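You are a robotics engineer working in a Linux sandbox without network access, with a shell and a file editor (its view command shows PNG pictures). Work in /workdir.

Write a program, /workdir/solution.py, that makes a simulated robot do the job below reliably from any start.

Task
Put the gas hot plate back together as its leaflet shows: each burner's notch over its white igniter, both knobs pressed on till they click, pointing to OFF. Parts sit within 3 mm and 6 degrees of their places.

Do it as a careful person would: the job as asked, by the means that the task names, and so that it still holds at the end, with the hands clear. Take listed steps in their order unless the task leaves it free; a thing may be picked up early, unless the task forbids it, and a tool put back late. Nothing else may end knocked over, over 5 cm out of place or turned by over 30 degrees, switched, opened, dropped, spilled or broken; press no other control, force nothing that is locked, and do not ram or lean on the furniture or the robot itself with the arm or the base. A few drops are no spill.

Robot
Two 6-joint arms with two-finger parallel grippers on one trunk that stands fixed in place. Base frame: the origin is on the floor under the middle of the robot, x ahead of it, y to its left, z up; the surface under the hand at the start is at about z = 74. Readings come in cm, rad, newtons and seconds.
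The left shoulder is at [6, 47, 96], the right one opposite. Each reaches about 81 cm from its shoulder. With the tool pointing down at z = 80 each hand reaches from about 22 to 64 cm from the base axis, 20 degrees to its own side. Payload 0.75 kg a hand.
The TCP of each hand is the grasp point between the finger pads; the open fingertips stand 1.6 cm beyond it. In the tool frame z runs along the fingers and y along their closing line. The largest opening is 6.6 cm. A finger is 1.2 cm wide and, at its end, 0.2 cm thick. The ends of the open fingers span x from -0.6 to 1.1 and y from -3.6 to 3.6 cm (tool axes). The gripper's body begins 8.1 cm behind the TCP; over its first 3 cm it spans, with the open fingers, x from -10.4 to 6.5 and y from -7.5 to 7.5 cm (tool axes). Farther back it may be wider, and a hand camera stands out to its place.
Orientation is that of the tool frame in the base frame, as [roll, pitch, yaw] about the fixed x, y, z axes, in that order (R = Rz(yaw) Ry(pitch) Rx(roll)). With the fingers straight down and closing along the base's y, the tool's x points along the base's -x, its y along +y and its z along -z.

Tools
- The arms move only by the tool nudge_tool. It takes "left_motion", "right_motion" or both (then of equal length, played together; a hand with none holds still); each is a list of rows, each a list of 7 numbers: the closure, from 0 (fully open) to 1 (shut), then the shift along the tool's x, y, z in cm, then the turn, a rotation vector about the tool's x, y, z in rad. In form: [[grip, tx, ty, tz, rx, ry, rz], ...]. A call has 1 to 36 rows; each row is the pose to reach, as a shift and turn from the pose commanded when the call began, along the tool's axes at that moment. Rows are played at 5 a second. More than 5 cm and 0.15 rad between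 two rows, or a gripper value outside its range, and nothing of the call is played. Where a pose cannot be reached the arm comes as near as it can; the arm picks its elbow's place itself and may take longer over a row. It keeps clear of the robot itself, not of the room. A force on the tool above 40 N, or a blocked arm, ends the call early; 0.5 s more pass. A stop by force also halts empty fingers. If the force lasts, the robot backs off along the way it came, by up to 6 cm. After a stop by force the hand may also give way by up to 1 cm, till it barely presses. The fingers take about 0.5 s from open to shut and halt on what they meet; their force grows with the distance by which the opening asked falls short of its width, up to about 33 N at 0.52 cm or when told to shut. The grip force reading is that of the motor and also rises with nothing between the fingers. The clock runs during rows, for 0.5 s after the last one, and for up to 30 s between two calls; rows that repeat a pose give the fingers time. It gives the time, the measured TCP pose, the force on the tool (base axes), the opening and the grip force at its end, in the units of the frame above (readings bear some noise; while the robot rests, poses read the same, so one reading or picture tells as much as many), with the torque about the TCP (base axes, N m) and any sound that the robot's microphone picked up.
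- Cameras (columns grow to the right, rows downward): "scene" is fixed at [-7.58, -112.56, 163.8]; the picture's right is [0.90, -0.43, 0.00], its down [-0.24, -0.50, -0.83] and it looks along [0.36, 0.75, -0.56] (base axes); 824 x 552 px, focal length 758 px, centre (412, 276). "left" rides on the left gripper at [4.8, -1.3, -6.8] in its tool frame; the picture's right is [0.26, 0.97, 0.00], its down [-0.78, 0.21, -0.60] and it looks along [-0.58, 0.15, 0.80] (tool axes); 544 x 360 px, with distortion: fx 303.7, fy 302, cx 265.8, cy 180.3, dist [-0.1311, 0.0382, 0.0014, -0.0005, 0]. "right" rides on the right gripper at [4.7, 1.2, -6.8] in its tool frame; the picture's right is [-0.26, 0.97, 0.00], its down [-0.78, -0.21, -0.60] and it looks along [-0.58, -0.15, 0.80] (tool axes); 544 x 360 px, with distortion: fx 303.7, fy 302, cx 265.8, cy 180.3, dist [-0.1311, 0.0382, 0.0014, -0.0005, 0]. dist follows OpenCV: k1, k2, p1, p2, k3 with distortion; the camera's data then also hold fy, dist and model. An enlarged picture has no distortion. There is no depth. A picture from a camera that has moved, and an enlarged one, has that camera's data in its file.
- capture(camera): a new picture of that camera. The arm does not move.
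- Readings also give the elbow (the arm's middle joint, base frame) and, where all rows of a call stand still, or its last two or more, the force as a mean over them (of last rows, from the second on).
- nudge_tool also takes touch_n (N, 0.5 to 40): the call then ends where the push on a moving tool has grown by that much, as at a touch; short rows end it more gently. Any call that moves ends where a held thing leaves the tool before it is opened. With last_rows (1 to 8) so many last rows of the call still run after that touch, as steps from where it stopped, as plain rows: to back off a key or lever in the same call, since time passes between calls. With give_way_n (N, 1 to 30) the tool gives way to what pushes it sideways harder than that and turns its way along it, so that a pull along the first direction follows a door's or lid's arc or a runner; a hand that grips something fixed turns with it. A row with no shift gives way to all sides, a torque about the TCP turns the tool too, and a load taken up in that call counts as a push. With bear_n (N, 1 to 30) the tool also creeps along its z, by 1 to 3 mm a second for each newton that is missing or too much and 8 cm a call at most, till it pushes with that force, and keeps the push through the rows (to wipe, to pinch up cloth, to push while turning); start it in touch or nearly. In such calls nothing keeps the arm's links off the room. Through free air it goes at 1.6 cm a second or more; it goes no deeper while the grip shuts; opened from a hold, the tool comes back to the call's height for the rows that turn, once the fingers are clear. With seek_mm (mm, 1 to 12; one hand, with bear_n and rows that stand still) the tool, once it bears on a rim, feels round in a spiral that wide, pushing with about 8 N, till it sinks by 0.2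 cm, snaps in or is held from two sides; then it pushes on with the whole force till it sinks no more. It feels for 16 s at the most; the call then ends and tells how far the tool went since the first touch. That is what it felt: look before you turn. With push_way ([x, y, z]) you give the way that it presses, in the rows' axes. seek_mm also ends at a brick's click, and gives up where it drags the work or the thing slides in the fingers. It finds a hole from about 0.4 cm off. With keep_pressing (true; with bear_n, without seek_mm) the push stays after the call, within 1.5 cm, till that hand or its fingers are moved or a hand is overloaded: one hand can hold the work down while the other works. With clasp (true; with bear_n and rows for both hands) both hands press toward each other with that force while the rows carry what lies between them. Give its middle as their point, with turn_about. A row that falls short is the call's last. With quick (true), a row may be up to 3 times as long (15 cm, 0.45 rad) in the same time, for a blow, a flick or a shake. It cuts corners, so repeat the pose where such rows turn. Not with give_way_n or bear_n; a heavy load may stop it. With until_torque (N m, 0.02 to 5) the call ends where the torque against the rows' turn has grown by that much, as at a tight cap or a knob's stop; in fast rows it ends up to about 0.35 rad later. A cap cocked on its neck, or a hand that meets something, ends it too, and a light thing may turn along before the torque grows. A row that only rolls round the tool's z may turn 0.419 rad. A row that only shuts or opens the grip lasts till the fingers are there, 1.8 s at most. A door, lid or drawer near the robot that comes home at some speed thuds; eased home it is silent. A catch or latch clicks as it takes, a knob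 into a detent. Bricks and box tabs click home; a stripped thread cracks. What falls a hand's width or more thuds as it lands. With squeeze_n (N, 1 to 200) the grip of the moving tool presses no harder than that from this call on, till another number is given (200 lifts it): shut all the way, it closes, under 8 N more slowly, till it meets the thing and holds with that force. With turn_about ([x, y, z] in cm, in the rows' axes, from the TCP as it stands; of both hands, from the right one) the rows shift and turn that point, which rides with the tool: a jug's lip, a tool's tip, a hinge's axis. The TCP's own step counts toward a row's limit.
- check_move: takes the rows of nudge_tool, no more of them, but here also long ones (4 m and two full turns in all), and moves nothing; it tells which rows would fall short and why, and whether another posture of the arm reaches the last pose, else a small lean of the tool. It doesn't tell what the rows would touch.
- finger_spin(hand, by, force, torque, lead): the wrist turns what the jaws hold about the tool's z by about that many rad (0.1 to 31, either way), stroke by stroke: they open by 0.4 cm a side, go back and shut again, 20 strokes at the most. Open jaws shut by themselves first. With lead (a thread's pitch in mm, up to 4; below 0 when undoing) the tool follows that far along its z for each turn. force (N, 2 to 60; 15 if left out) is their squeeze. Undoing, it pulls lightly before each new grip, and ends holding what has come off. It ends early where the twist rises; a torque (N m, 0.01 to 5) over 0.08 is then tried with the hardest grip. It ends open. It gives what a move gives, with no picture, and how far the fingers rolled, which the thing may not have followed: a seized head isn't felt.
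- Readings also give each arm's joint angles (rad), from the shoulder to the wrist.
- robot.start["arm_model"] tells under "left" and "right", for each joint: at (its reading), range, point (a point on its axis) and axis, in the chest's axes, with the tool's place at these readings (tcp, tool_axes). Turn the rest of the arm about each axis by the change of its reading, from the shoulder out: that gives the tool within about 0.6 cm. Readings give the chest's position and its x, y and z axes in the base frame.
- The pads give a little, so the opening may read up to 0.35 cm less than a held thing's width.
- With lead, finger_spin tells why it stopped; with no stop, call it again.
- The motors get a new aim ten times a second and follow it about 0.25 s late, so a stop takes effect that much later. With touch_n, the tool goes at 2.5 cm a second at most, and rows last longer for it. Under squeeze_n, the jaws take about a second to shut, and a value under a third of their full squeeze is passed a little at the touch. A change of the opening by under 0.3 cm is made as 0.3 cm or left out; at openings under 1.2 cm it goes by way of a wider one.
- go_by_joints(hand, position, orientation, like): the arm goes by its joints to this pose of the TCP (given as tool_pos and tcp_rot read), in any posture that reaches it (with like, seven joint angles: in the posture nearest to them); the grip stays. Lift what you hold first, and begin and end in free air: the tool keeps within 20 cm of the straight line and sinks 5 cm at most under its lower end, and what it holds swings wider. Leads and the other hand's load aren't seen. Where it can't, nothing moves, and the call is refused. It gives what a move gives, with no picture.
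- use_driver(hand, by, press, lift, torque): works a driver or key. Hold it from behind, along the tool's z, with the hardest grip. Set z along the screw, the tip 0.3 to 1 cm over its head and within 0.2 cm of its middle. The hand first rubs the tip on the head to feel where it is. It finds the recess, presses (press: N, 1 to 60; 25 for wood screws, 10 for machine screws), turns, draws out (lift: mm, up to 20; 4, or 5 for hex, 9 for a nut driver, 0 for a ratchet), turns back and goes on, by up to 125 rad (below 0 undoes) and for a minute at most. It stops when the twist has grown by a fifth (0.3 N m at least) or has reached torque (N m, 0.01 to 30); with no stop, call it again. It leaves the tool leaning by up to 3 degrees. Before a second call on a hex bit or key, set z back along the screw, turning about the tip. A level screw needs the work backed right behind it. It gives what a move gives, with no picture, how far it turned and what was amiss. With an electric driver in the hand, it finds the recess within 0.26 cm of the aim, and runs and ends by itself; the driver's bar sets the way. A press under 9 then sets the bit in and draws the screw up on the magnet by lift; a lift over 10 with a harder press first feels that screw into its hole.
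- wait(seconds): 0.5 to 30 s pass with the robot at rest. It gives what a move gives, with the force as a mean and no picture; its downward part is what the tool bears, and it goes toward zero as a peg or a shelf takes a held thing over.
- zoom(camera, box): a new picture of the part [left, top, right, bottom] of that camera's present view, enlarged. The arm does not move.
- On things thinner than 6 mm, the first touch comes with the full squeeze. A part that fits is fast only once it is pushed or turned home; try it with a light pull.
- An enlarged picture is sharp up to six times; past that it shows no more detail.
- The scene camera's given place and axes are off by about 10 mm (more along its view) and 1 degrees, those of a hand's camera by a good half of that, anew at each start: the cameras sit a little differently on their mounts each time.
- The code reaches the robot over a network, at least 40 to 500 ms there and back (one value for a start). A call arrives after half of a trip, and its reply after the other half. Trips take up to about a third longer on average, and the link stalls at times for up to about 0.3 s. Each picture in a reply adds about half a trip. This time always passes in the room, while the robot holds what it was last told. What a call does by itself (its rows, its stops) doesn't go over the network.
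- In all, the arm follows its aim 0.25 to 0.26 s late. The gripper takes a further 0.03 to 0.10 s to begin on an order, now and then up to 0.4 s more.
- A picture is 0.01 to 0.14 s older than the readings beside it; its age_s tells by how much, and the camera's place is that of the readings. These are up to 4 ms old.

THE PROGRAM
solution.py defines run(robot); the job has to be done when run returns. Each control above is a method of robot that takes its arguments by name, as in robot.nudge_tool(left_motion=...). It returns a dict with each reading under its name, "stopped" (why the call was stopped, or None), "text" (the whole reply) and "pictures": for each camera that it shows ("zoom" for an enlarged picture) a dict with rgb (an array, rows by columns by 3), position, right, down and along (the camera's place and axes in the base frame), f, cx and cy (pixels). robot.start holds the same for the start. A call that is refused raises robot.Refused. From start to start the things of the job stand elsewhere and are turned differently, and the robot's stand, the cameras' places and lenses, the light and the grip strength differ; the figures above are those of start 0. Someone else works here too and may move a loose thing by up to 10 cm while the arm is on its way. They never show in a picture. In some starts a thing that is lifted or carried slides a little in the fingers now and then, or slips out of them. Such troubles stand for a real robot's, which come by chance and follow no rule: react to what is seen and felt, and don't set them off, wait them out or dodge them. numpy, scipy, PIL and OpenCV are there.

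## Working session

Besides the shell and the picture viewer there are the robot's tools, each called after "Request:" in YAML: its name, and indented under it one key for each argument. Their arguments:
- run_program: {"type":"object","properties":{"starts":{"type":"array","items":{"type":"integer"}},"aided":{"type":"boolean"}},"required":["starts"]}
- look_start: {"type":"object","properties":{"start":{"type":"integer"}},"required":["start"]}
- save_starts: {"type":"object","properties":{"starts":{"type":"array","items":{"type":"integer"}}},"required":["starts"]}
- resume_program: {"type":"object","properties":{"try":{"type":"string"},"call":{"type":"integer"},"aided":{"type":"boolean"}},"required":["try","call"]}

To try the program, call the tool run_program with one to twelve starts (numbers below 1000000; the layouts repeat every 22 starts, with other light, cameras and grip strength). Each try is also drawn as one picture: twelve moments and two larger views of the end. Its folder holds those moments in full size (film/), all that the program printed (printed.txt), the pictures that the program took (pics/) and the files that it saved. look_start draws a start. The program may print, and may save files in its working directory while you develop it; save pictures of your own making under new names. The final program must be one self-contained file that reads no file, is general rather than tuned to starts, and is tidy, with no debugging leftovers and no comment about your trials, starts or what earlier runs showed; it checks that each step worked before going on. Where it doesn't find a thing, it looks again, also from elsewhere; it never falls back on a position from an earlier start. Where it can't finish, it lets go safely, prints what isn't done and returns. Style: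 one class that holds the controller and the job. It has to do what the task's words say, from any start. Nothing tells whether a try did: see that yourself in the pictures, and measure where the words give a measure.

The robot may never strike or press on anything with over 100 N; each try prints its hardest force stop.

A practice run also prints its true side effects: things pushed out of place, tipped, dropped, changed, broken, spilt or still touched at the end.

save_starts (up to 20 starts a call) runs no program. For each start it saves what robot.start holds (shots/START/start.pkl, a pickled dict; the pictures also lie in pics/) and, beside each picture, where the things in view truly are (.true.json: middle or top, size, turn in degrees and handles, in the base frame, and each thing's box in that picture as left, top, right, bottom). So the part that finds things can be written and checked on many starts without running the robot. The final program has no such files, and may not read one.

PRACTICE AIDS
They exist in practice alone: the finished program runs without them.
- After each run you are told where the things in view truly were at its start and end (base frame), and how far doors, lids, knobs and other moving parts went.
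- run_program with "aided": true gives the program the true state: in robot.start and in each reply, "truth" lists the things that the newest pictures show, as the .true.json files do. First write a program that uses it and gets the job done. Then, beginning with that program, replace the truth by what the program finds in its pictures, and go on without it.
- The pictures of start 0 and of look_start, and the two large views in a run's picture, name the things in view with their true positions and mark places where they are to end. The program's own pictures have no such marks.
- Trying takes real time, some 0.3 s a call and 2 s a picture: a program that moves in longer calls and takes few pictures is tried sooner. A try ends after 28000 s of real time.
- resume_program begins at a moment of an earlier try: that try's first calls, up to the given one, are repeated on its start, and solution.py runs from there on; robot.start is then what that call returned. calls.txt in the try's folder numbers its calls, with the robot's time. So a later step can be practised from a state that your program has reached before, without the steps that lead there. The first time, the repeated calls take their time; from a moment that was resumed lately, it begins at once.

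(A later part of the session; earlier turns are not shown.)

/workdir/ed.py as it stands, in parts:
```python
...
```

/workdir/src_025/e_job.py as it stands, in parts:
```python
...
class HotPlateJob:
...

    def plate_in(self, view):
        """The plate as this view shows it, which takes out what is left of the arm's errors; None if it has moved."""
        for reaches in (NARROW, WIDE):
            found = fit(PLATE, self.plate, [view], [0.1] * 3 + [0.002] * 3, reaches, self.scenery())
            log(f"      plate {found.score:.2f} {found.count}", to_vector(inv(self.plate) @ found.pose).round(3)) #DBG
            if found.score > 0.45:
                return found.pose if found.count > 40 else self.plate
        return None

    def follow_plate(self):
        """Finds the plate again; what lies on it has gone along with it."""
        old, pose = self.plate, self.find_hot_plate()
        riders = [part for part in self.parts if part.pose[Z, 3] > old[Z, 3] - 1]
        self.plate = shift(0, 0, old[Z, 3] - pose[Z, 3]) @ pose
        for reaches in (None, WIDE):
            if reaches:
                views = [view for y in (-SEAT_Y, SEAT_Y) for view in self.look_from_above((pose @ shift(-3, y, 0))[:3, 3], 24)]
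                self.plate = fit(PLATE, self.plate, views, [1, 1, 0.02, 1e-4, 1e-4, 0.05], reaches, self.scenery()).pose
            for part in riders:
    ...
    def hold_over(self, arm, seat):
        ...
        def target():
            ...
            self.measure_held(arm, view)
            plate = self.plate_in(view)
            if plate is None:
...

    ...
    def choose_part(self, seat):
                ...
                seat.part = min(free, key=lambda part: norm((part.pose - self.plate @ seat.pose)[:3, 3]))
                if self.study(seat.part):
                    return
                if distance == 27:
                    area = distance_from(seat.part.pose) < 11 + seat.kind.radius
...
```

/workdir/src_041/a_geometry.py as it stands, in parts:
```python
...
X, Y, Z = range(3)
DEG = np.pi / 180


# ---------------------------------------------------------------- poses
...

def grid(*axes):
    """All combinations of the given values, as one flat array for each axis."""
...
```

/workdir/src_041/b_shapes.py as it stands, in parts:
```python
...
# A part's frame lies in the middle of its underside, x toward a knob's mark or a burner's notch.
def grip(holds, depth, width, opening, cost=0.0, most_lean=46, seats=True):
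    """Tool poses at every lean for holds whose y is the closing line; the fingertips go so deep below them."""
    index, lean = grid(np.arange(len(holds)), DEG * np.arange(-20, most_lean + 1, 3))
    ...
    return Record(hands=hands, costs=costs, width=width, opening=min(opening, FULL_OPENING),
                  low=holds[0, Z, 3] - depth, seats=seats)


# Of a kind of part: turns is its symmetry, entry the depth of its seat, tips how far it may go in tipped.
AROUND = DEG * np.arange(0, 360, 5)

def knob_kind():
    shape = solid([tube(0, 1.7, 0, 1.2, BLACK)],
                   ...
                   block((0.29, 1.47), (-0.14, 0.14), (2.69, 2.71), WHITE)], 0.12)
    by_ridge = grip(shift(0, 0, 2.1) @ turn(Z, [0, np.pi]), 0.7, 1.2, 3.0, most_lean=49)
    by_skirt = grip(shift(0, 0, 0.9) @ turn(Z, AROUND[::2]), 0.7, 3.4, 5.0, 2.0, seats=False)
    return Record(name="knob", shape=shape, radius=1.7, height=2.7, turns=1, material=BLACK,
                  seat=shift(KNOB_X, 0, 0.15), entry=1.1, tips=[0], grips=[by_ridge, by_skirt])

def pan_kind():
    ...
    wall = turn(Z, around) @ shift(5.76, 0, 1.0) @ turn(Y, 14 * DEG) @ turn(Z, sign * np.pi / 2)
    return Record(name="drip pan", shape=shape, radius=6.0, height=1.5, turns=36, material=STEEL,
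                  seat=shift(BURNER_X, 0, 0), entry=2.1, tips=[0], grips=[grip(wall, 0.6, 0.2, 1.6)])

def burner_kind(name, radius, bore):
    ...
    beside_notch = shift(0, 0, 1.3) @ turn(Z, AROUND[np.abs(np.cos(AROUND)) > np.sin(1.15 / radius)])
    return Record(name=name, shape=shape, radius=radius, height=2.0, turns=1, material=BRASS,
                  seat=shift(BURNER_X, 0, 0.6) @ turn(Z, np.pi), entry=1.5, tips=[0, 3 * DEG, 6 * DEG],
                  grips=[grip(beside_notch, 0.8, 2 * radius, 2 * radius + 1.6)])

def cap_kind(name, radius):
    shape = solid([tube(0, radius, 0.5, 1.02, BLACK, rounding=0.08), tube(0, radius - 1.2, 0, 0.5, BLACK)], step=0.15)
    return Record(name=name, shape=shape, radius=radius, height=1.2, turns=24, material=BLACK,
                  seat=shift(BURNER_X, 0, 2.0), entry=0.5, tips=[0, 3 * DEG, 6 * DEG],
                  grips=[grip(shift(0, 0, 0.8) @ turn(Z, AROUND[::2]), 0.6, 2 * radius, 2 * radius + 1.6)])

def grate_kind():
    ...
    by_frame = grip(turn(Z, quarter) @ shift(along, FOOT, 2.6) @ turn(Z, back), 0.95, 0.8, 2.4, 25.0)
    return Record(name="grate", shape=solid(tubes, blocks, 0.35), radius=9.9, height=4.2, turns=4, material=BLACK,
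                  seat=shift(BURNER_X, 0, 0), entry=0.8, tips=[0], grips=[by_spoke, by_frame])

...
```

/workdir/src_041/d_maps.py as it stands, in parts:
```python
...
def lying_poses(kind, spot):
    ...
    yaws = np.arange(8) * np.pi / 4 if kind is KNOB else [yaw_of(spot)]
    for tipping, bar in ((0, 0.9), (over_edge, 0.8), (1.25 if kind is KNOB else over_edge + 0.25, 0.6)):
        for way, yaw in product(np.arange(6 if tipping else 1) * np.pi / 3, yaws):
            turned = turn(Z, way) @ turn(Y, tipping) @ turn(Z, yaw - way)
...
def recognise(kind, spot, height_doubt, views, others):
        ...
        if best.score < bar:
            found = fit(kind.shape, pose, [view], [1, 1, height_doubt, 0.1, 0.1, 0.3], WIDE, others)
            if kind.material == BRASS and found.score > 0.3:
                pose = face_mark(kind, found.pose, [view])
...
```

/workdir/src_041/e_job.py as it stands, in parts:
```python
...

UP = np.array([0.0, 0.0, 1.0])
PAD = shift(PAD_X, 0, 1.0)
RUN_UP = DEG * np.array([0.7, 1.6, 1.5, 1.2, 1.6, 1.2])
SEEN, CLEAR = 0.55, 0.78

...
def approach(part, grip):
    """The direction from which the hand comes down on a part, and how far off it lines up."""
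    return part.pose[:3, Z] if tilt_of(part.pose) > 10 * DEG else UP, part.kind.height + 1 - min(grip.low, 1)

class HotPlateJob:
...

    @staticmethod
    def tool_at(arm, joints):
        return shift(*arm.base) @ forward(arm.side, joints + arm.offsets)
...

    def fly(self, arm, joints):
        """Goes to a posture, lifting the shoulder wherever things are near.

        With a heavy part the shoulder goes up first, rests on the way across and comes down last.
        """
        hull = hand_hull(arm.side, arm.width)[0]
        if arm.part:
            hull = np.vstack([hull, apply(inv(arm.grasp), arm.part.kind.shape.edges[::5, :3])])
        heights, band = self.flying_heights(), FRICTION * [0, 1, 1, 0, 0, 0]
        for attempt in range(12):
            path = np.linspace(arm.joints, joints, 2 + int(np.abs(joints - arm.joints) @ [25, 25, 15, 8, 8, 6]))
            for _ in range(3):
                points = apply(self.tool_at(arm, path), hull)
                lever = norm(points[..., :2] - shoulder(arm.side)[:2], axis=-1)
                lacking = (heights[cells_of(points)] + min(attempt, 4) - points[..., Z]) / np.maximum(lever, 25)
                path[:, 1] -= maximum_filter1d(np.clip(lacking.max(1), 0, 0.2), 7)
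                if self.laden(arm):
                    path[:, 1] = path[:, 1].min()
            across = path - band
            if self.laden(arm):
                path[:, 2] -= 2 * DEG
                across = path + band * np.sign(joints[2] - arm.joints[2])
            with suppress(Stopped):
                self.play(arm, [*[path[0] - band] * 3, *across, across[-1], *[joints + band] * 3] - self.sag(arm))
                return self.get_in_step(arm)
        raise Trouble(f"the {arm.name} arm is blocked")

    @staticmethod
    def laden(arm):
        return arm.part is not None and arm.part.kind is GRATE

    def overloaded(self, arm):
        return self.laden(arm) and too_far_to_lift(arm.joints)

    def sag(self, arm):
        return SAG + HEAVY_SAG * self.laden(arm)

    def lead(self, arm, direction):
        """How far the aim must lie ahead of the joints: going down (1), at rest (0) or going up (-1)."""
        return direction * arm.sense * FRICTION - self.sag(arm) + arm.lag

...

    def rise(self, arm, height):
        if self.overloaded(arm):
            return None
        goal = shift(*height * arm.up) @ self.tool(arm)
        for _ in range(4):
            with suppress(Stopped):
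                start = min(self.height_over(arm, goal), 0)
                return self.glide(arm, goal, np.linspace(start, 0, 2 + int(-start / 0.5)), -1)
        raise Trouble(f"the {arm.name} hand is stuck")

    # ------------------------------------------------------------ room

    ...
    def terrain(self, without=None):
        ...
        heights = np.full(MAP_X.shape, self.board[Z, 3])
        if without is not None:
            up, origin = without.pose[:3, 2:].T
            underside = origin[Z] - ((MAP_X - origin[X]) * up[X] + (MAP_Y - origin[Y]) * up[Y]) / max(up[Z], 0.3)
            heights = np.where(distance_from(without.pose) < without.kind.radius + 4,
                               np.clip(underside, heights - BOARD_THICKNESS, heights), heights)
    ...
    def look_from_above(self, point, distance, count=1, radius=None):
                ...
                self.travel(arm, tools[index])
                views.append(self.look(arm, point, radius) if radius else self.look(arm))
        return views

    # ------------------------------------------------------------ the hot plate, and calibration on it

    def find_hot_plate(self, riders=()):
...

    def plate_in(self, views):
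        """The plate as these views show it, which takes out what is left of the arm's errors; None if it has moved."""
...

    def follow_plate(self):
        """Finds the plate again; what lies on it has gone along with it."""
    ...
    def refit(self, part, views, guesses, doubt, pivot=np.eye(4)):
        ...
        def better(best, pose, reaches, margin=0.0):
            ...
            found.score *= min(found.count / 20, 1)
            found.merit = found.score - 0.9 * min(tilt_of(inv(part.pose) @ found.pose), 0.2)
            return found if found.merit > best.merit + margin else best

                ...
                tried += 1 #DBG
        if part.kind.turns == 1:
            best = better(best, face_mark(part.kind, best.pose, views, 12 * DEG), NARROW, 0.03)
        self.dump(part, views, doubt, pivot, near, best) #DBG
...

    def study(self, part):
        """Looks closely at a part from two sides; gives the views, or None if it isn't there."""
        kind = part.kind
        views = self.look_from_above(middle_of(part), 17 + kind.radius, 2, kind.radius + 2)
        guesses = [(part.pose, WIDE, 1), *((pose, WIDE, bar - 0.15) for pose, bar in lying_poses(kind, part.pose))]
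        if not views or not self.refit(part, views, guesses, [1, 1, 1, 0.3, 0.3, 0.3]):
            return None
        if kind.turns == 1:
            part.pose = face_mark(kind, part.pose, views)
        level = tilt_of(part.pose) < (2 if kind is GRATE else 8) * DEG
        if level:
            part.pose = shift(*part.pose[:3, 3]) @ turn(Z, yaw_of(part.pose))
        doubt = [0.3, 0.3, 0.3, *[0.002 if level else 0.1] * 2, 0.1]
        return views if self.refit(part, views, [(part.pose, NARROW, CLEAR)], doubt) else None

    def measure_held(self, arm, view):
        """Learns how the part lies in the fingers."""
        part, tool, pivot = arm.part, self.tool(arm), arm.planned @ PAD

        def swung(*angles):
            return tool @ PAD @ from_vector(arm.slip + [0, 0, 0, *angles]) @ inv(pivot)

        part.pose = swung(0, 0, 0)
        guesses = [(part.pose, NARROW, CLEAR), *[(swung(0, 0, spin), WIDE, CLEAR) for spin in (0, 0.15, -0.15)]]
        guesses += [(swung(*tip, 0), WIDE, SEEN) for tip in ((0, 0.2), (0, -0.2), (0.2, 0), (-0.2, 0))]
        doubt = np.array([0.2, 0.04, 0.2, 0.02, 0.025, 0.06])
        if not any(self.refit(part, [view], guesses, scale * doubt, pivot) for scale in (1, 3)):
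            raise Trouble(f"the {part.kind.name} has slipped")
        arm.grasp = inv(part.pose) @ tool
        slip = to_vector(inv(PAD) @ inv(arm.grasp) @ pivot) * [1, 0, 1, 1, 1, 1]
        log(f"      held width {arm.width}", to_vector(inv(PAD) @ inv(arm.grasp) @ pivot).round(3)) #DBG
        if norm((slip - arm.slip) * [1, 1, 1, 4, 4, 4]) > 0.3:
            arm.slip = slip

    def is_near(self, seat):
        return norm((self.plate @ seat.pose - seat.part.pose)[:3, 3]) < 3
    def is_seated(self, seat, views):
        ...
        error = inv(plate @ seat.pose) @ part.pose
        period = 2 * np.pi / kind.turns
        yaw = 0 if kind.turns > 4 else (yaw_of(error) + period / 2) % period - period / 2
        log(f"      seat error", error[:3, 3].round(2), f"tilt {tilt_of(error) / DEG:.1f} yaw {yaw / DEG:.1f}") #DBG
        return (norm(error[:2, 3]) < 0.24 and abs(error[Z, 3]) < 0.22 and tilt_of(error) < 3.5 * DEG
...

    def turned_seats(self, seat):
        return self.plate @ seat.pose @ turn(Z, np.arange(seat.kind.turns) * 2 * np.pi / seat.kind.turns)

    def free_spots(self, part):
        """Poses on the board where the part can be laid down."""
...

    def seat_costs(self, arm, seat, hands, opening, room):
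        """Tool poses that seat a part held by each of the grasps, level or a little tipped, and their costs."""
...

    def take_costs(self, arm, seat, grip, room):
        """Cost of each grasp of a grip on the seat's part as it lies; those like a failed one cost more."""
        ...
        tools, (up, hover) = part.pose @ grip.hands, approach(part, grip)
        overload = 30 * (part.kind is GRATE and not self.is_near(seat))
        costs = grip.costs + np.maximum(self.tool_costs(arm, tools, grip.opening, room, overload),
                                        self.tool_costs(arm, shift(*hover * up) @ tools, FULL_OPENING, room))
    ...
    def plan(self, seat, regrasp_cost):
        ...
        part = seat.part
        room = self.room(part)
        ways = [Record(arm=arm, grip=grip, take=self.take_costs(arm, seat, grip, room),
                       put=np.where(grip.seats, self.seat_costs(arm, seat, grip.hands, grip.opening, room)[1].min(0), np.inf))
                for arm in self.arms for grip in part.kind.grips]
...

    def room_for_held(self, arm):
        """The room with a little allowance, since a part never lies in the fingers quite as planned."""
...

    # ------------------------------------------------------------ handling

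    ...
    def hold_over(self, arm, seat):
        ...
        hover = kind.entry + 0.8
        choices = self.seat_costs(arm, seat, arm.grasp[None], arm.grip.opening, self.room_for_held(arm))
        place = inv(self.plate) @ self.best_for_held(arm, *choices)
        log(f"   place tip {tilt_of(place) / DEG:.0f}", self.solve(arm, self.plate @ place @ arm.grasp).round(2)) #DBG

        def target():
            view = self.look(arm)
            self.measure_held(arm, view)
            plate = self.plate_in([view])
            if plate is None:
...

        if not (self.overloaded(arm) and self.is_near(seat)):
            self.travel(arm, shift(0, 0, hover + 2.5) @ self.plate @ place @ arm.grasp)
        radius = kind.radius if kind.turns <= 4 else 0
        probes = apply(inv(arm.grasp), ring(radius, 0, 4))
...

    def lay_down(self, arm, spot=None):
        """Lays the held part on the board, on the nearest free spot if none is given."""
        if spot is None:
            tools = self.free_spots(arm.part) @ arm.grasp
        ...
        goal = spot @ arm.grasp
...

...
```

```bash
cd /workdir; cat > ch.py <<'EOF'
from ed import *
cut(E,'    def fly(self, arm, joints):','    @staticmethod\n    def laden','''    def fly(self, arm, joints):
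        """Goes to a posture through free air; after a stop it tries a little higher."""
        for attempt in range(12):
            path = self.flight_path(arm, joints, min(attempt, 4))
            with suppress(Stopped):
                if self.laden(arm):
                    self.carry(arm, path)
                else:
                    self.play(arm, [path[0], path[0], *path, path[-1]] - BAND - self.sag(arm))
                self.play(arm, [joints + BAND - self.sag(arm)] * 3)
                return self.get_in_step(arm)
        raise Trouble(f"the {arm.name} arm is blocked")

    def flight_path(self, arm, joints, allowance):
        """Joint angles on the way to a posture, with the shoulder lifted wherever things are near."""
        hull, heights = hand_hull(arm.side, arm.width)[0], self.flying_heights() + allowance
        path = np.linspace(arm.joints, joints, 3 + int(np.abs(joints - arm.joints) @ [25, 25, 15, 8, 8, 6]))
        if arm.part:
            hull = np.vstack([hull, apply(inv(arm.grasp), arm.part.kind.shape.edges[::5, :3])])
            path = self.levelled(arm, path)
        for _ in range(3):
            points = apply(self.tool_at(arm, path), hull)
            lever = norm(points[..., :2] - shoulder(arm.side)[:2], axis=-1)
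            lacking = (heights[cells_of(points)] - points[..., Z]) / np.maximum(lever, 25)
            path[:, 1] -= maximum_filter1d(np.clip(lacking.max(1), 0, 0.2), 7)
        return path

    def levelled(self, arm, path):
        """The path with as much of the held part's tipping taken out as the joints allow."""
        tools = self.tool_at(arm, path)
        ups = (tools @ inv(arm.grasp))[:, :3, Z]
        tipping = np.cross(ups, unit(np.linspace(ups[0], ups[-1], len(ups))))
        for share in (1, 0.7, 0.4):
            righted = tools.copy()
            righted[:, :3, :3] = Rotation.from_rotvec(share * tipping).as_matrix() @ tools[:, :3, :3]
            level = self.solve(arm, righted)
            if np.isinf(strain(level)).sum() <= np.isinf(strain(path)).sum() and np.abs(np.diff(level.T)).max() < 0.35:
                return level
        return path

    def carry(self, arm, path):
        """Takes a heavy part along a path; shoulder and elbow move by turns, or their friction would read as a force."""
        far_out = np.where(too_far_to_lift(path), path[:, 1], np.inf)
        lifts = np.minimum(path[:, 1], np.minimum.accumulate(far_out[::-1])[::-1])
        for first in range(0, len(path) - 1, 6):
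            leg = path[first:first + 7].copy()
            leg[:, 1] = lifts[first:first + 7].min()
            self.heave(arm, leg[0, 1])
            across = leg + BAND * np.sign(leg[-1, 2] - leg[0, 2])
            self.play(arm, [leg[0] + BAND, leg[0] + BAND, across[0], *across] - self.sag(arm))

    def heave(self, arm, lift):
        """Raises the shoulder to this angle under a heavy part; far out it only creeps, so the aim stays close to it."""
        aim, rows = arm.joints - BAND - self.sag(arm), 2
        for _ in range(120):
            before = arm.joints[1]
            if before < lift + 0.3 * DEG:
                return
            aim[1] = before - (BAND + self.sag(arm))[1] - 1.3 * DEG
            self.play(arm, [aim] * rows)
            rows = 2 if arm.joints[1] < before - 0.5 * DEG else 25
        raise Trouble(f"the {arm.name} arm cannot lift its load")

''')
cut(E,'    def rise(self, arm, height):','    # ------------------------------------------------------------ room','''    def rise(self, arm, height):
        goal = shift(*height * arm.up) @ self.tool(arm)
        for attempt in range(4):
            with suppress(Stopped):
                if self.overloaded(arm) or attempt and self.laden(arm):
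                    return self.heave(arm, self.solve(arm, goal)[1])
                start = min(self.height_over(arm, goal), 0)
                return self.glide(arm, goal, np.linspace(start, 0, 2 + int(-start / 0.5)), -1)
        raise Trouble(f"the {arm.name} hand is stuck")

''')
sub(E,'SEEN, CLEAR =','BAND = FRICTION * [0, 1, 1, 0, 0, 0]\nSEEN, CLEAR =')
cut(E,'    def seat_costs(self','    def take_costs','''    def seat_tools(self, seat, hands):
        """Tool poses that seat a part held by each of the grasps, level or a little tipped, and what the tipping costs."""
        tips, turns = grid(seat.kind.tips, np.arange(seat.kind.turns) * 2 * np.pi / seat.kind.turns)
        places = shift(0, 0, seat.kind.radius * tips) @ self.plate @ seat.pose @ turn(Z, turns)
        return places[:, None] @ hands @ (PAD @ turn(Y, tips) @ inv(PAD))[:, None], 12 * tips[:, None]

    def put_costs(self, arm, seat, grip, room):
        """Cost of seating a part with each grasp of a grip."""
        if not grip.seats:
            return np.full(len(grip.hands), np.inf)
        tools, tipping = self.seat_tools(seat, grip.hands)
        return (tipping + self.tool_costs(arm, tools, grip.opening, room, 2 * (seat.kind is GRATE))).min(0)

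''')
cut(E,'    def turned_seats','    def free_spots','')
sub(E,'''        overload = 30 * (part.kind is GRATE and not self.is_near(seat))
        costs = grip.costs + np.maximum(self.tool_costs(arm, tools, grip.opening, room, overload),''','''        costs = grip.costs + np.maximum(self.tool_costs(arm, tools, grip.opening, room, 12 * (part.kind is GRATE)),''')
sub(E,'put=np.where(grip.seats, self.seat_costs(arm, seat, grip.hands, grip.opening, room)[1].min(0), np.inf))','put=self.put_costs(arm, seat, grip, room))')
cut(E,'    def room_for_held','    # ------------------------------------------------------------ handling','''    def best_for_held(self, arm, poses, costs, overload):
        """Of these poses for the held part, the one that suits the arm best.

        A part never lies in the fingers quite as planned, so one that suits the planned grasp will do at a pinch.
        """
        room = self.room(arm.part)
        as_held, as_planned = (self.tool_costs(arm, poses @ grasp, arm.grip.opening, room, overload * self.laden(arm))
                               for grasp in (arm.grasp, arm.planned))
        spins = np.abs(self.solve(arm, poses @ arm.grasp)[:, 5] - arm.joints[5])
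        costs = costs + np.minimum(as_held, as_planned + 1) + 0.4 * spins
        if not np.isfinite(costs).any():
            raise Trouble(f"the {arm.part.kind.name} cannot be put down as it is held")
        return poses[costs.argmin()]

''')
sub(E,'''        choices = self.seat_costs(arm, seat, arm.grasp[None], arm.grip.opening, self.room_for_held(arm))
        place = inv(self.plate) @ self.best_for_held(arm, *choices)
''','''        tools, tipping = self.seat_tools(seat, arm.grasp[None])
        place = inv(self.plate) @ self.best_for_held(arm, tools[:, 0] @ inv(arm.grasp), tipping[:, 0], 2)
''')
sub(E,'''        if not (self.overloaded(arm) and self.is_near(seat)):
            self.travel(arm, shift(0, 0, hover + 2.5) @ self.plate @ place @ arm.grasp)
''','''        self.travel(arm, shift(0, 0, hover + 2.5) @ self.plate @ place @ arm.grasp)
''')
sub(E,'''            tools = self.free_spots(arm.part) @ arm.grasp
            costs = self.tool_costs(arm, tools, arm.grip.opening, self.room_for_held(arm), 30 * self.laden(arm))
            spot = self.best_for_held(arm, tools, costs + 0.1 * norm((tools - self.tool(arm))[:, :2, 3], axis=1))
''','''            spots = self.free_spots(arm.part)
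            spot = self.best_for_held(arm, spots, 0.1 * norm((spots - self.tool(arm))[:, :2, 3], axis=1), 30)
''')
sub(E,'if arm.part and not arm.part.clicked and not self.overloaded(arm):','if arm.part and not arm.part.clicked:')
# held parts
sub(B,'def grip(holds, depth, width, opening, cost=0.0, most_lean=46, seats=True):\n    """Tool poses at every lean for holds whose y is the closing line; the fingertips go so deep below them."""',
 'def grip(holds, depth, width, opening, cost=0.0, most_lean=46, seats=True, flat=False):\n    """Tool poses at every lean for holds whose y is the closing line; the fingertips go so deep below them.\n\n    Its play is how far the part may lie off the planned pose; flat faces can only turn about the closing line.\n    """')
sub(B,'''                  low=holds[0, Z, 3] - depth, seats=seats)''','''                  low=holds[0, Z, 3] - depth, seats=seats,
                  play=np.array([0.2, 0.04, 0.2, 0.005 if flat else 0.02, 0.025, 0.005 if flat else 0.06]))''')
sub(B,'0.7, 1.2, 3.0, most_lean=49)','0.7, 1.2, 3.0, most_lean=49, flat=True)')
cut(E,'    def measure_held','    def is_near','''    def measure_held(self, arm, view):
        """Learns how the part lies in the fingers, where it may have slid or swung."""
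        part, tool, pivot, play = arm.part, self.tool(arm), arm.planned @ PAD, arm.grip.play

        def moved(axis, amount):
            return tool @ PAD @ from_vector(arm.slip + amount * np.eye(6)[axis]) @ inv(pivot)

        part.pose, spin = moved(0, 0), 2.5 * play[5]
        guesses = [(part.pose, NARROW, 1), (part.pose, WIDE, 0.85), (moved(Z, 0.45), WIDE, 0.85)]
        guesses += [(moved(*move), WIDE, CLEAR) for move in ((Z, -0.45), (5, spin), (5, -spin), (4, 0.2), (4, -0.2))]
        guesses += [(moved(3, way * 10 * play[3]), WIDE, SEEN) for way in (1, -1)]
        if not any(self.refit(part, [view], guesses, scale * play, pivot) for scale in (1, 3)):
            raise Trouble(f"the {part.kind.name} has slipped")
        arm.grasp = inv(part.pose) @ tool
        slip = to_vector(inv(PAD) @ inv(arm.grasp) @ pivot) * [1, 0, 1, 1, 1, 1]
        log(f"      held width {arm.width}", to_vector(inv(PAD) @ inv(arm.grasp) @ pivot).round(3)) #DBG
        if norm((slip - arm.slip) * [1, 1, 1, 4, 4, 4]) > 0.22:
            arm.slip = slip

''')
sub(E,'''        if part.kind.turns == 1:
            best = better(''','''        if part.kind.turns == 1 and doubt[5] > 0.02:
            best = better(''')
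sub(E,'''            found.merit = found.score - 0.9 * min(tilt_of(inv(part.pose) @ found.pose), 0.2)
''','''            change = inv(part.pose) @ found.pose
            found.merit = found.score - 0.9 * min(tilt_of(change), 0.2) - 0.1 * min(norm(change[:3, 3]), 0.6)
''')
EOF
python ch.py; grep -n "turned_seats\|seat_costs\|room_for_held" src/*.py p*.py | head
```

```text
p1.py:16:                tools,c=job.seat_costs(arm,seat,grasp[None],g.opening,job.room(part)); T=tools[c.argmin(),0]
p5.py:13:                tools,c=job.seat_costs(arm,seat,grasp[None],g.opening,job.room(seat.part))
p7.py:6:        cs=[(job.seat_costs(a,seat,g.hands,g.opening,room)[1].min(0)+g.costs,a) for a in job.arms]
```

```bash
cd /workdir; cat > ch.py <<'EOF'
from ed import *
sub(E,'''                views.append(self.look(arm, point, radius) if radius else self.look(arm))
        return views
''','''                views.append(self.look(arm, point, radius) if radius else self.look(arm))
                if radius and point[Z] > self.plate[Z, 3]:
                    self.anchor(views[-1], self.look(arm))
        return views
''')
cut(E,'    def plate_in(self','    def follow_plate','''    def plate_in(self, view):
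        """The plate as the view shows it, which takes out what is left of the arm's errors; None if it has moved."""
        for reaches in (NARROW, WIDE):
            found = fit(PLATE, self.plate, [view], [0.1] * 3 + [0.002] * 3, reaches, self.scenery())
            log(f"      plate {found.score:.2f} {found.count}", to_vector(inv(self.plate) @ found.pose).round(3)) #DBG
            if found.score > 0.45 or found.total < 80:
                return found.pose if found.count > 40 else self.plate
        return None

    def anchor(self, view, whole):
        """Corrects a view's pose by the plate, as a whole picture from the same place shows it."""
        plate = self.plate_in(whole)
        if plate is None:
            self.follow_plate()
        else:
            view.pose = self.plate @ inv(plate) @ view.pose

''')
sub(E,'plate = self.plate_in([view])','plate = self.plate_in(view)')
cut(E,'    def study(self','    def measure_held','''    def study(self, part):
        """Looks closely at a part from two sides, or from one if the two don't agree; tells whether it is there."""
        kind = part.kind
        both = self.look_from_above(middle_of(part), 17 + kind.radius, 2, kind.radius + 2)
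        guesses = [(part.pose, WIDE, 1), *((pose, WIDE, bar - 0.15) for pose, bar in lying_poses(kind, part.pose))]
        for views in (both, both[:1]):
            if views and self.refit(part, views, guesses, [1, 1, 1, 0.3, 0.3, 0.3]):
                if kind.turns == 1:
                    part.pose = face_mark(kind, part.pose, views)
                level = tilt_of(part.pose) < (2 if kind is GRATE else 8) * DEG
                if level:
                    part.pose = shift(*part.pose[:3, 3]) @ turn(Z, yaw_of(part.pose))
                if self.refit(part, views, [(part.pose, NARROW, 1)], [0.3, 0.3, 0.3, *[0.002 if level else 0.1] * 2, 0.1]):
                    return True
        return False

''')
cut(E,'    def is_near(self','        period = 2','''    def is_seated(self, seat):
        """Whether the part, as last measured, sits in its place."""
        kind, part = seat.kind, seat.part
        error = inv(self.plate @ seat.pose) @ part.pose
''')
sub(E,'''        log(f"      seat error"''','''        if norm(error[:3, 3]) < 3: log(f"      seat error"''')
sub(E,'''measured afresh; returns the views, or None if there is none."""''','''measured afresh; tells whether there is one."""''')
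sub(E,'''                if views := self.study(seat.part):
                    return views
''','''                if self.study(seat.part):
                    return True
''')
sub(E,'''if part is not seat.part]
        return None''','''if part is not seat.part]
        return False''')
sub(E,'''        view = self.look(arm)
        return self.track(seat.part, view, [0.3, 0.3, 0.3, 0.04, 0.04, 0.06]) and self.is_seated(seat, [view])''','''        view = self.look(arm)
        self.anchor(view, view)
        return self.track(seat.part, view, [0.3, 0.3, 0.3, 0.04, 0.04, 0.06]) and self.is_seated(seat)''')
sub(E,'''                views = self.find_part(seat)
                if not views:''','''                if not self.find_part(seat):''')
sub(E,'if self.is_seated(seat, views):','if self.is_seated(seat):')
EOF
python ch.py; grep -n "is_near" src/*.py
cat > f1.py <<'EOF'
from lib import *
import sys
ims=[]
for f in sys.argv[2:]:
    d=load_fit(f); pose=d.found.pose
    for v in d.views:
        px=pixels_of(v,apply(pose,d.kind.shape.edges[:,:3]))
        c=(px.max(0)+px.min(0))/2; r=np.abs(px-c).max()+10; S=300/(2*r)
        M=np.float32([[S,0,150-S*c[0]],[0,S,150-S*c[1]]])
        im=cv2.warpAffine((255*(v.image[...,::-1]/255.)**0.7).astype(np.uint8),M,(300,300),flags=cv2.INTER_AREA)
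        cv2.putText(im,f[5:-4].replace('_start',' ').replace('/fit',' '),(4,14),0,.45,(255,255,0),1); ims.append(im)
n=int(sys.argv[1])
while len(ims)%n: ims.append(0*ims[0])
cv2.imwrite('v/a.png',np.vstack([np.hstack(ims[i:i+n]) for i in range(0,len(ims),n)]))
EOF
R=runs/041_start19; grep -m2 "large burner\|drip pan" -n $R/log.txt; for k in "large burner" "small burner" "drip pan"; do grep -m1 "\] $k" $R/log.txt; done; python f1.py 4 $R/fit080.pkl $R/fit087.pkl $R/fit102.pkl $(for k in "large burner" "small burner" "drip pan"; do printf "$R/fit%03d.pkl " $(grep -m1 "\] $k" $R/log.txt | sed 's/.*\[fit\([0-9]*\)\].*/\1/'); done)
```

```text
25:   found drip pan 1.00 [ 36.6 -29.6  75.3] tilt 1 yaw -0
30:   found drip pan 0.95 [32.2 41.  75.3] tilt 0 yaw -0
      [fit43] large burner 0.93 372 n1 [35.37 27.76 75.24] tilt 1.6 yaw 149.2
      [fit53] small burner 0.86 300 n1 [ 28.53 -11.45  75.11] tilt 1.4 yaw -14.8
      [fit24] drip pan 0.94 476 n1 [32.24 41.04 75.28] tilt 0.4 yaw -0.0
```

View /workdir/v/a.png

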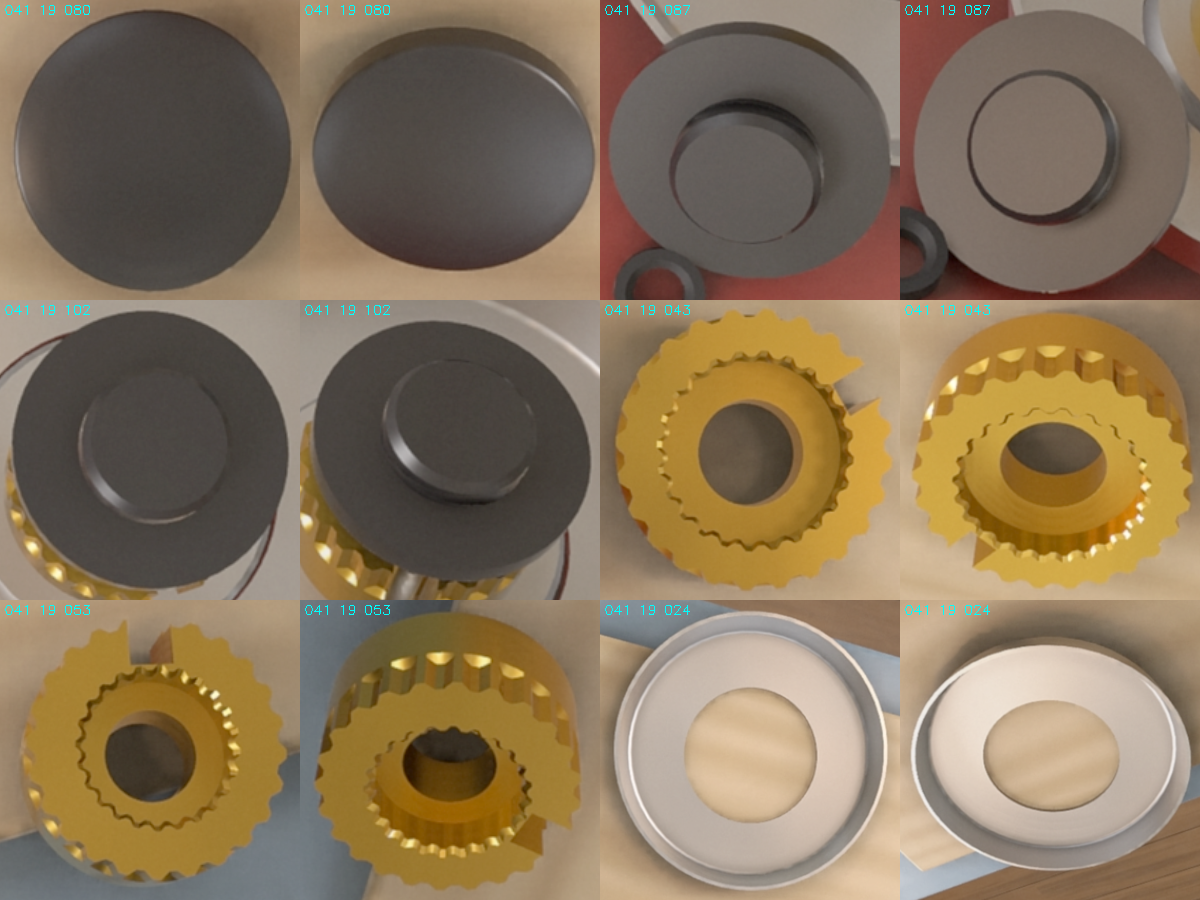

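```bash
cd /workdir; cat > r1.py <<'EOF'
from lib import *
import sys,re,collections
def ring_step(pose, view, radius, z):
    radii = radius + np.arange(-0.4, 0.4, 0.02)
    points = apply(pose, (ring(1, 0, 48)[:, None] * radii[:, None] + [0, 0, z]).reshape(-1, 3)).reshape(48, -1, 3)
    light = np.log(sample(cv2.GaussianBlur(view.image.mean(2), (0, 0), 1.0), pixels_of(view, points)) + 15)
    steps = np.abs(gaussian_filter1d(light, 1.5, axis=1) - gaussian_filter1d(light, 4.5, axis=1))[:, 6:-6].max(1)
    ok = in_sight(view, points).all(1)
    return np.percentile(steps[ok], 60) if ok.sum() > 12 else 0
res=collections.defaultdict(list)
for d in sorted(glob.glob('runs/04[01]_start*')):
    for m in re.finditer(r'\[fit(\d+)\] (\w+ (?:cap|burner)) (\S+)',open(d+'/log.txt').read()):
        f=f'{d}/fit{int(m[1]):03d}.pkl'
        raw=pickle.load(open(f,'rb'))
        if len(raw['views'])<2 or raw['doubt'][0]<0.9 or float(m[3])<0.55: continue
        x=load_fit(f); cap='cap' in m[2]
        a=[ring_step(x.found.pose,v,x.kind.radius-(1.2 if cap else 0.95),1.4 if cap else 1.98) for v in x.views]
        b=[ring_step(x.found.pose,v,x.kind.radius-(0.55 if cap else 0.5),1.05 if cap else 1.98) for v in x.views]
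        res[m[2][6:]+('_over' if d.endswith('start19') and m[2]=='small cap' and int(m[1])>86 else '')].append((max(a),min(a),min(b),d[5:],m[1]))
for k,v in res.items():
    A=np.array([r[:3] for r in v])*1000; print(k,len(v),'max-view pct',np.percentile(A[:,0],[0,10,50,90,100]).round(1),'min-view',np.percentile(A[:,1],[0,10,50,90,100]).round(1),'plain',np.percentile(A[:,2],[0,50,100]).round(1))
    v.sort(); print('  ',[(round(r[0]*1000,1),*r[3:]) for r in v[:2]+v[-2:]])
EOF
python r1.py
```

```text
burner 74 max-view pct [ 91.5 119.3 145.9 187.5 244.1] min-view [ 73.7  92.5 120.5 156.9 200.9] plain [28.1 47.  83. ]
   [(np.float32(91.5), '040_start6', '76'), (np.float32(99.8), '041_start16', '78'), (np.float32(230.9), '040_start14', '41'), (np.float32(244.1), '041_start16', '80')]
cap 62 max-view pct [ 4.5  5.6 11.9 18.8 22. ] min-view [ 3.8  4.7  9.8 17.4 18.4] plain [ 6.1 13.2 20.6]
   [(np.float32(4.5), '041_start16', '82'), (np.float32(4.8), '041_start16', '91'), (np.float32(20.9), '040_start6', '124'), (np.float32(22.0), '040_start14', '78')]
cap_over 8 max-view pct [ 72.9  75.8  89.9 143.2 222.8] min-view [ 54.1  58.6  62.6  87.3 134.9] plain [5.9 6.6 8.4]
   [(np.float32(72.9), '041_start19', '122'), (np.float32(77.0), '041_start19', '165'), (np.float32(109.1), '041_start19', '143'), (np.float32(222.8), '041_start19', '87')]
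```

```bash
cd /workdir; cat > ch.py <<'EOF'
from ed import *
sub(A,'''def grid(*axes):''','''def laid_level(pose):
    """A nearly level pose made quite level, whichever way up it is."""
    level = from_vector([0, 0, 0, *np.cross(pose[:3, Z], UP * np.sign(pose[Z, Z]))]) @ pose
    level[:3, 3] = pose[:3, 3]
    return level


def grid(*axes):''')
sub(A,'DEG = np.pi / 180\n','DEG = np.pi / 180\nUP = np.array([0.0, 0.0, 1.0])\n')
sub(E,'UP = np.array([0.0, 0.0, 1.0])\n','')
cut(B,'# Of a kind of part','def knob_kind','''def part_kind(name, shape, radius, height, turns, material, seat, entry, grips, tips=(0,), waist=None, step=None):
    """A kind of part.

    turns is its symmetry, entry the depth of its seat and tips how far it may go in tipped. A small
    round part has a waist, the height of its widest belt, and may have a step that rings one of its faces.
    """
    return Record(**locals())


AROUND = DEG * np.arange(0, 360, 5)
FALLEN = 50 * DEG


def grip_across(kind, pose):
    """The grip on the waist of a part that has fallen over; the farther upright it can turn it, the cheaper."""
    holds = shift(0, 0, kind.waist) @ turn(Z, AROUND)
    ups = (pose @ holds)[:, Z, :3]
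    holds = (holds @ turn(Y, np.arctan2(ups[:, X], ups[:, Z])))[np.abs(ups[:, Y]) < 0.06]
    across = grip(holds, min(kind.height - kind.waist - 0.08, 0.8), 2 * kind.radius, 2 * kind.radius + 1.6, seats=False)
    lean_when_upright = np.arctan2(across.hands[:, Z, X], -across.hands[:, Z, Z])
    across.costs += 15 * np.maximum(np.abs(lean_when_upright + 16 * DEG) - 59 * DEG, 0)
    across.low = -kind.radius * np.sin(tilt_of(pose))
    return across


''')
sub(B,'''    return Record(name="knob", shape=shape, radius=1.7, height=2.7, turns=1, material=BLACK,
                  seat=shift(KNOB_X, 0, 0.15), entry=1.1, tips=[0], grips=[by_ridge, by_skirt])''','''    return part_kind("knob", shape, radius=1.7, height=2.7, turns=1, material=BLACK,
                     seat=shift(KNOB_X, 0, 0.15), entry=1.1, grips=[by_ridge, by_skirt], waist=0.6)''')
sub(B,'''    return Record(name="drip pan", shape=shape, radius=6.0, height=1.5, turns=36, material=STEEL,
                  seat=shift(BURNER_X, 0, 0), entry=2.1, tips=[0], grips=[grip(wall, 0.6, 0.2, 1.6)])''','''    return part_kind("drip pan", shape, radius=6.0, height=1.5, turns=36, material=STEEL,
                     seat=shift(BURNER_X, 0, 0), entry=2.1, grips=[grip(wall, 0.6, 0.2, 1.6)])''')
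sub(B,'''    return Record(name=name, shape=shape, radius=radius, height=2.0, turns=1, material=BRASS,
                  seat=shift(BURNER_X, 0, 0.6) @ turn(Z, np.pi), entry=1.5, tips=[0, 3 * DEG, 6 * DEG],
                  grips=[grip(beside_notch, 0.8, 2 * radius, 2 * radius + 1.6)])''','''    return part_kind(name, shape, radius, height=2.0, turns=1, material=BRASS,
                     seat=shift(BURNER_X, 0, 0.6) @ turn(Z, np.pi), entry=1.5, tips=[0, 3 * DEG, 6 * DEG],
                     grips=[grip(beside_notch, 0.8, 2 * radius, 2 * radius + 1.6)],
                     waist=1.0, step=Record(radius=radius - 0.95, z=1.98, on_top=True))''')
sub(B,'''    return Record(name=name, shape=shape, radius=radius, height=1.2, turns=24, material=BLACK,
                  seat=shift(BURNER_X, 0, 2.0), entry=0.5, tips=[0, 3 * DEG, 6 * DEG],
                  grips=[grip(shift(0, 0, 0.8) @ turn(Z, AROUND[::2]), 0.6, 2 * radius, 2 * radius + 1.6)])''','''    return part_kind(name, shape, radius, height=1.2, turns=24, material=BLACK,
                     seat=shift(BURNER_X, 0, 2.0), entry=0.5, tips=[0, 3 * DEG, 6 * DEG],
                     grips=[grip(shift(0, 0, 0.8) @ turn(Z, AROUND[::2]), 0.6, 2 * radius, 2 * radius + 1.6)],
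                     waist=0.76, step=Record(radius=radius - 1.2, z=1.4, on_top=False))''')
sub(B,'''    return Record(name="grate", shape=solid(tubes, blocks, 0.35), radius=9.9, height=4.2, turns=4, material=BLACK,
                  seat=shift(BURNER_X, 0, 0), entry=0.8, tips=[0], grips=[by_spoke, by_frame])''','''    return part_kind("grate", solid(tubes, blocks, 0.35), radius=9.9, height=4.2, turns=4, material=BLACK,
                     seat=shift(BURNER_X, 0, 0), entry=0.8, grips=[by_spoke, by_frame])''')
open(C,'a').write('''def face_up(kind, pose, views):
    """A cap's or burner's pose, turned over if need be: one of its faces has a step all round, the other is plain."""
    upright, overturned = sorted([pose, pose @ shift(0, 0, 2 * kind.waist) @ turn(X, np.pi)], key=tilt_of)
    view = max(views, key=lambda view: unit((inv(upright) @ view.pose)[:3, 3])[Z])
    radii = kind.step.radius + np.arange(-0.4, 0.4, 0.02)
    points = apply(upright, ring(1, 0, 48)[:, None] * radii[:, None] + kind.step.z * UP)
    points = points[in_sight(view, points).all(1)]
    if tilt_of(upright) > FALLEN or len(points) < 12:
        return pose
    light = np.log(sample(cv2.GaussianBlur(view.image.mean(2), (0, 0), 1), pixels_of(view, points)) + 15)
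    steps = np.abs(gaussian_filter1d(light, 1.5) - gaussian_filter1d(light, 4.5))[:, 6:-6].max(1)
    log("      step", np.percentile(steps, 60).round(3)) #DBG
    return upright if (np.percentile(steps, 60) > 0.042) == kind.step.on_top else overturned


''')
sub(D,'''    for tipping, bar in ((0, 0.9), (over_edge, 0.8), (1.25 if kind is KNOB else over_edge + 0.25, 0.6)):
''','''    fallen = [1.4, 2.2] if kind is KNOB else [over_edge + 0.25] + [np.pi / 2] * (kind.material == BRASS)
    for tipping, bar in zip([0, over_edge, *fallen], [0.9, 0.8, 0.6, 0.6]):
''')
sub(D,'''            found = fit(kind.shape, pose, [view], [1, 1, height_doubt, 0.1, 0.1, 0.3], WIDE, others)
''','''            doubt = [1, 1, 1, 0.3, 0.3, 0.3] if tilt_of(pose) > FALLEN else [1, 1, height_doubt, 0.1, 0.1, 0.3]
            found = fit(kind.shape, pose, [view], doubt, WIDE, others)
''')
sub(E,'''    return part.pose[:3, Z] if tilt_of(part.pose) > 10 * DEG else UP, part.kind.height + 1 - min(grip.low, 1)''','''    aslant = 10 * DEG < tilt_of(part.pose) < FALLEN
    return part.pose[:3, Z] if aslant else UP, part.kind.height + 1 - min(grip.low, 1)''')
sub(E,'''        if without is not None:
            up, origin = without.pose[:3, 2:].T
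            underside = origin[Z] - ((MAP_X - origin[X]) * up[X] + (MAP_Y - origin[Y]) * up[Y]) / max(up[Z], 0.3)
''','''        if without is not None and abs(without.pose[Z, Z]) > np.cos(FALLEN):
            up, origin = (without.pose @ shift(0, 0, without.kind.height * (without.pose[Z, Z] < 0)))[:3, 2:].T
            underside = origin[Z] - ((MAP_X - origin[X]) * up[X] + (MAP_Y - origin[Y]) * up[Y]) / up[Z]
''')
cut(E,'''                if kind.turns == 1:
                    part.pose = face_mark(kind, part.pose, views)''','        return False\n\n    def measure_held','''                if kind.step:
                    part.pose = face_up(kind, part.pose, views)
                if kind.turns == 1:
                    part.pose = face_mark(kind, part.pose, views)
                doubt = np.array([0.3, 0.3, 0.3, 0.1, 0.1, 0.1])
                if abs(part.pose[Z, Z]) > np.cos((2 if kind is GRATE else 8) * DEG):
                    part.pose, doubt[3:5] = laid_level(part.pose), 0.002
                if self.refit(part, views, [(part.pose, NARROW, 1)], doubt):
                    return True
''')
cut(E,'    def free_spots(self','    def seat_tools','''    def free_spots(self, part, margin=0.0):
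        """Poses on the board where the part can be laid down."""
        kind = part.kind
        yaws = [0] if kind.turns > 4 or margin else np.arange(12) * 30 * DEG / kind.turns
        x, y, yaw = grid(np.arange(-16, 17, 2), np.arange(-42, 43, 2.5), yaws)
        spots = self.board @ shift(x, y, 0) @ turn(Z, yaw)
        points = apply(spots, kind.shape.edges[::len(kind.shape.edges) // 120, :3])
        clear = widen(self.terrain(part), 1.25 + margin)[cells_of(points)] < self.board[Z, 3] + 0.1
        return spots[(clear & (beyond_board(self.board, points) < -0.4 - 2 * margin)).all(1)]

    def tipping_spots(self, arm):
        """Poses just over the board from which a part held across its waist tips onto its base, and their costs."""
        kind = arm.part.kind
        tools = hand_pose(*grid(AROUND[::4], DEG * np.arange(-90, 46, 6)))
        poses = tools @ inv(arm.grasp)
        hull, margins = hand_hull(arm.side, arm.grip.opening)
        part_low = apply(poses, kind.shape.edges[:, :3])[..., Z].min(1)
        lowest = np.minimum(part_low, (apply(tools, hull)[..., Z] - margins).min(1) - 0.2)
        costs = 12 * np.arccos(np.clip(poses[:, Z, Z], -1, 1)) + (part_low - lowest)
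        good = costs < costs.min() + 4
        poses = (shift(0, 0, -lowest) @ poses)[good]
        return (self.free_spots(arm.part, 2)[::2, None] @ poses).reshape(-1, 4, 4), costs[good]

''')
sub(E,'''        room = self.room(part)
        ways = [''','''        room = self.room(part)
        ways = [''')
sub(E,'''    def best_for_held(self''','''    def plan_righting(self, seat):
        """How to take a part that has fallen over: the arm, the grip and the grasp."""
        grip, room = grip_across(seat.kind, seat.part.pose), self.room(seat.part)
        costs = np.array([self.take_costs(arm, seat, grip, room) for arm in self.arms])
        if not np.isfinite(costs).any():
            raise Trouble(f"the fallen {seat.kind.name} cannot be reached")
        side, index = np.unravel_index(costs.argmin(), costs.shape)
        log(f"   righting cost {costs.min():.1f}", self.arms[side].name, (seat.part.pose @ grip.hands[index])[Z, :3]) #DBG
        return self.arms[side], grip, grip.hands[index]

    def best_for_held(self''')
cut(E,'    def lay_down(self','        goal = spot @ arm.grasp','''    def lay_down(self, arm, spot=None):
        """Lays the held part on the board, on the nearest spot that will do if none is given."""
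        if spot is None:
            fallen = all(arm.grip is not grip for grip in arm.part.kind.grips)
            spots, costs = self.tipping_spots(arm) if fallen else (self.free_spots(arm.part), 0)
            ways = norm((spots - self.tool(arm))[:, :2, 3], axis=1)
            spot = self.best_for_held(arm, spots, np.resize(costs, len(spots)) + 0.1 * ways, 30)
            log(f"   lay at", spot[:3, 3], f"tilt {tilt_of(spot) / DEG:.0f}", self.solve(arm, spot @ arm.grasp).round(2)) #DBG
''')
sub(E,'''        arm, grip, grasp, spot = self.plan(seat, regrasp_cost)
''','''        if seat.kind.waist and tilt_of(seat.part.pose) > FALLEN:
            (arm, grip, grasp), spot = self.plan_righting(seat), None
        else:
            arm, grip, grasp, spot = self.plan(seat, regrasp_cost)
''')
sub(E,'        if spot is not None:\n            self.lay_down','        if spot is not None or not grip.seats:\n            self.lay_down')
EOF
python ch.py; tail -c 1500 src/c_vision.py | head -20; cat > t7.py <<'EOF'
exec(open('harness.py').read())
log=print
job=make(19)
for kind in (SMALL_CAP,LARGE_CAP,LARGE_BURNER,SMALL_BURNER,KNOB):
  for tilt in (180,90,126):
    if tilt!=180 and 'cap' in kind.name or tilt==126 and kind is not KNOB: continue
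    seat=next(s for s in job.seats if s.kind is kind); part=seat.part=next(p for p in job.parts if p.kind is kind)
    old=part.pose
    pose=turn(Z,0.7)@turn(Y,tilt*DEG); low=apply(pose,kind.shape.edges[:,:3])[:,2].min()-(0.18 if 'cap' in kind.name else 0)
    part.pose=shift(old[0,3]+3,old[1,3],75.2-low)@pose
    t=time.time(); print(kind.name,tilt,part.pose[:3,3])
    try:
        arm,g,grasp=job.plan_righting(seat)
        arm.part,arm.grip,arm.planned,arm.grasp=part,g,grasp,grasp; arm.joints=job.solve(arm,part.pose@grasp)
        spots,costs=job.tipping_spots(arm); ways=norm((spots-job.tool(arm))[:,:2,3],axis=1)
        spot=job.best_for_held(arm,spots,np.resize(costs,len(spots))+0.1*ways,30)
        T=spot@grasp
        print('    ',len(spots),'tilt %.0f lean %.0f drop %.1f'%(tilt_of(spot)/DEG,np.arctan2(T[2,0],-T[2,2])/DEG,apply(spot,kind.shape.edges[:,:3])[:,2].min()-75.2),spot[:3,3],job.solve(arm,T),'%.1fs'%(time.time()-t))
    except Trouble as e: print('   ',e)
    for a in job.arms: a.part=None
    part.pose=old
EOF
python t7.py
```

```text
, pixels_of(view, points)) + 20)
            visible = in_sight(view, points).reshape(-1, 2, 6, 1).all(1)
            change = (visible * (colours[:, :6] - colours[:, 6:])).sum(1) / np.maximum(visible.sum(1), 2)
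            total, seen = total + np.sqrt(norm(change, axis=1)), seen + visible.any((1, 2))
        merit, lines_seen = merit + total / np.maximum(seen, 1), lines_seen + (seen > 0)
    merit = gaussian_filter1d(merit / np.maximum(lines_seen, 2), 2, mode="wrap")
    return pose @ turn(Z, angles[merit.argmax()])


def face_up(kind, pose, views):
    """A cap's or burner's pose, turned over if need be: one of its faces has a step all round, the other is plain."""
    upright, overturned = sorted([pose, pose @ shift(0, 0, 2 * kind.waist) @ turn(X, np.pi)], key=tilt_of)
    view = max(views, key=lambda view: unit((inv(upright) @ view.pose)[:3, 3])[Z])
    radii = kind.step.radius + np.arange(-0.4, 0.4, 0.02)
    points = apply(upright, ring(1, 0, 48)[:, None] * radii[:, None] + kind.step.z * UP)
    points = points[in_sight(view, points).all(1)]
    if tilt_of(upright) > FALLEN or len(points) < 12:
        return pose
    light = np.log(sample(cv2.GaussianBlur(view.image.mean(2), (0, 0), 1), pixels_of(view, points)) + 15)
    steps = np.abs(gaussian_filter1d(light, 1.5) - gaussian_filter1d(light, 4.5))[:, 6:-6].max(1)
small cap 180 [37.1   0.6  76.32]
   righting cost 18.8 right [ 0.68  0.   -0.73]
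     1584 tilt 53 lean -84 drop 4.2 [ 42.82 -15.67  80.83] [ 0.27  1.04  1.37  1.31  1.66 -2.43] 0.4s
large cap 180 [37.5  13.7  76.32]
   righting cost 18.2 left [ 0.68  0.   -0.73]
     378 tilt 83 lean -54 drop 0.0 [ 35.24 -16.82  77.93] [ 0.98  1.15  0.83  1.07  0.7  -1.46] 0.3s
large burner 180 [37.9  28.2  77.19]
   righting cost 22.9 left [ 0.37  0.   -0.93]
     378 tilt 104 lean -54 drop 0.0 [ 35.37 -16.08  78.33] [ 0.98  1.15  0.83  1.07  0.7  -1.47] 0.3s
large burner 90 [37.9 28.2 78.1]
    the fallen large burner cannot be reached
small burner 180 [ 31.5  -11.1   77.19]
   righting cost 19.1 right [ 0.6 -0.  -0.8]
     1386 tilt 53 lean -90 drop 4.6 [ 35.26 -11.29  81.5 ] [ 0.45  0.86  1.95  1.83  1.48 -2.83] 0.3s
small burner 90 [ 31.5 -11.1  77.5]
   righting cost 0.4 right [ 0.28 -0.   -0.96]
     1584 tilt 14 lean -60 drop 1.3 [ 35.58 -11.73  76.95] [ 1.24  0.92  1.41 -0.95  1.45  2.39] 0.3s
knob 180 [30.4   0.5  77.91]
   righting cost 17.7 right [ 0.72  0.   -0.69]
     1440 tilt 50 lean -84 drop 4.5 [ 43.04 -16.06  80.97] [ 0.27  1.04  1.37  1.31  1.66 -2.43] 0.3s
knob 90 [30.4  0.5 76.9]
   righting cost 8.0 right [-0.19 -0.   -0.98]
     1440 tilt 17 lean -84 drop 5.1 [ 42.97 -15.92  80.79] [ 0.27  1.04  1.37  1.31  1.66 -2.43] 0.3s
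knob 126 [30.4   0.5  77.98]
   righting cost 6.8 left [ 0.47  0.   -0.88]
     1620 tilt 56 lean -42 drop 0.0 [ 35.23 -16.38  76.61] [ 1.16  1.07  0.92 -0.18  0.43  0.25] 0.3s
```

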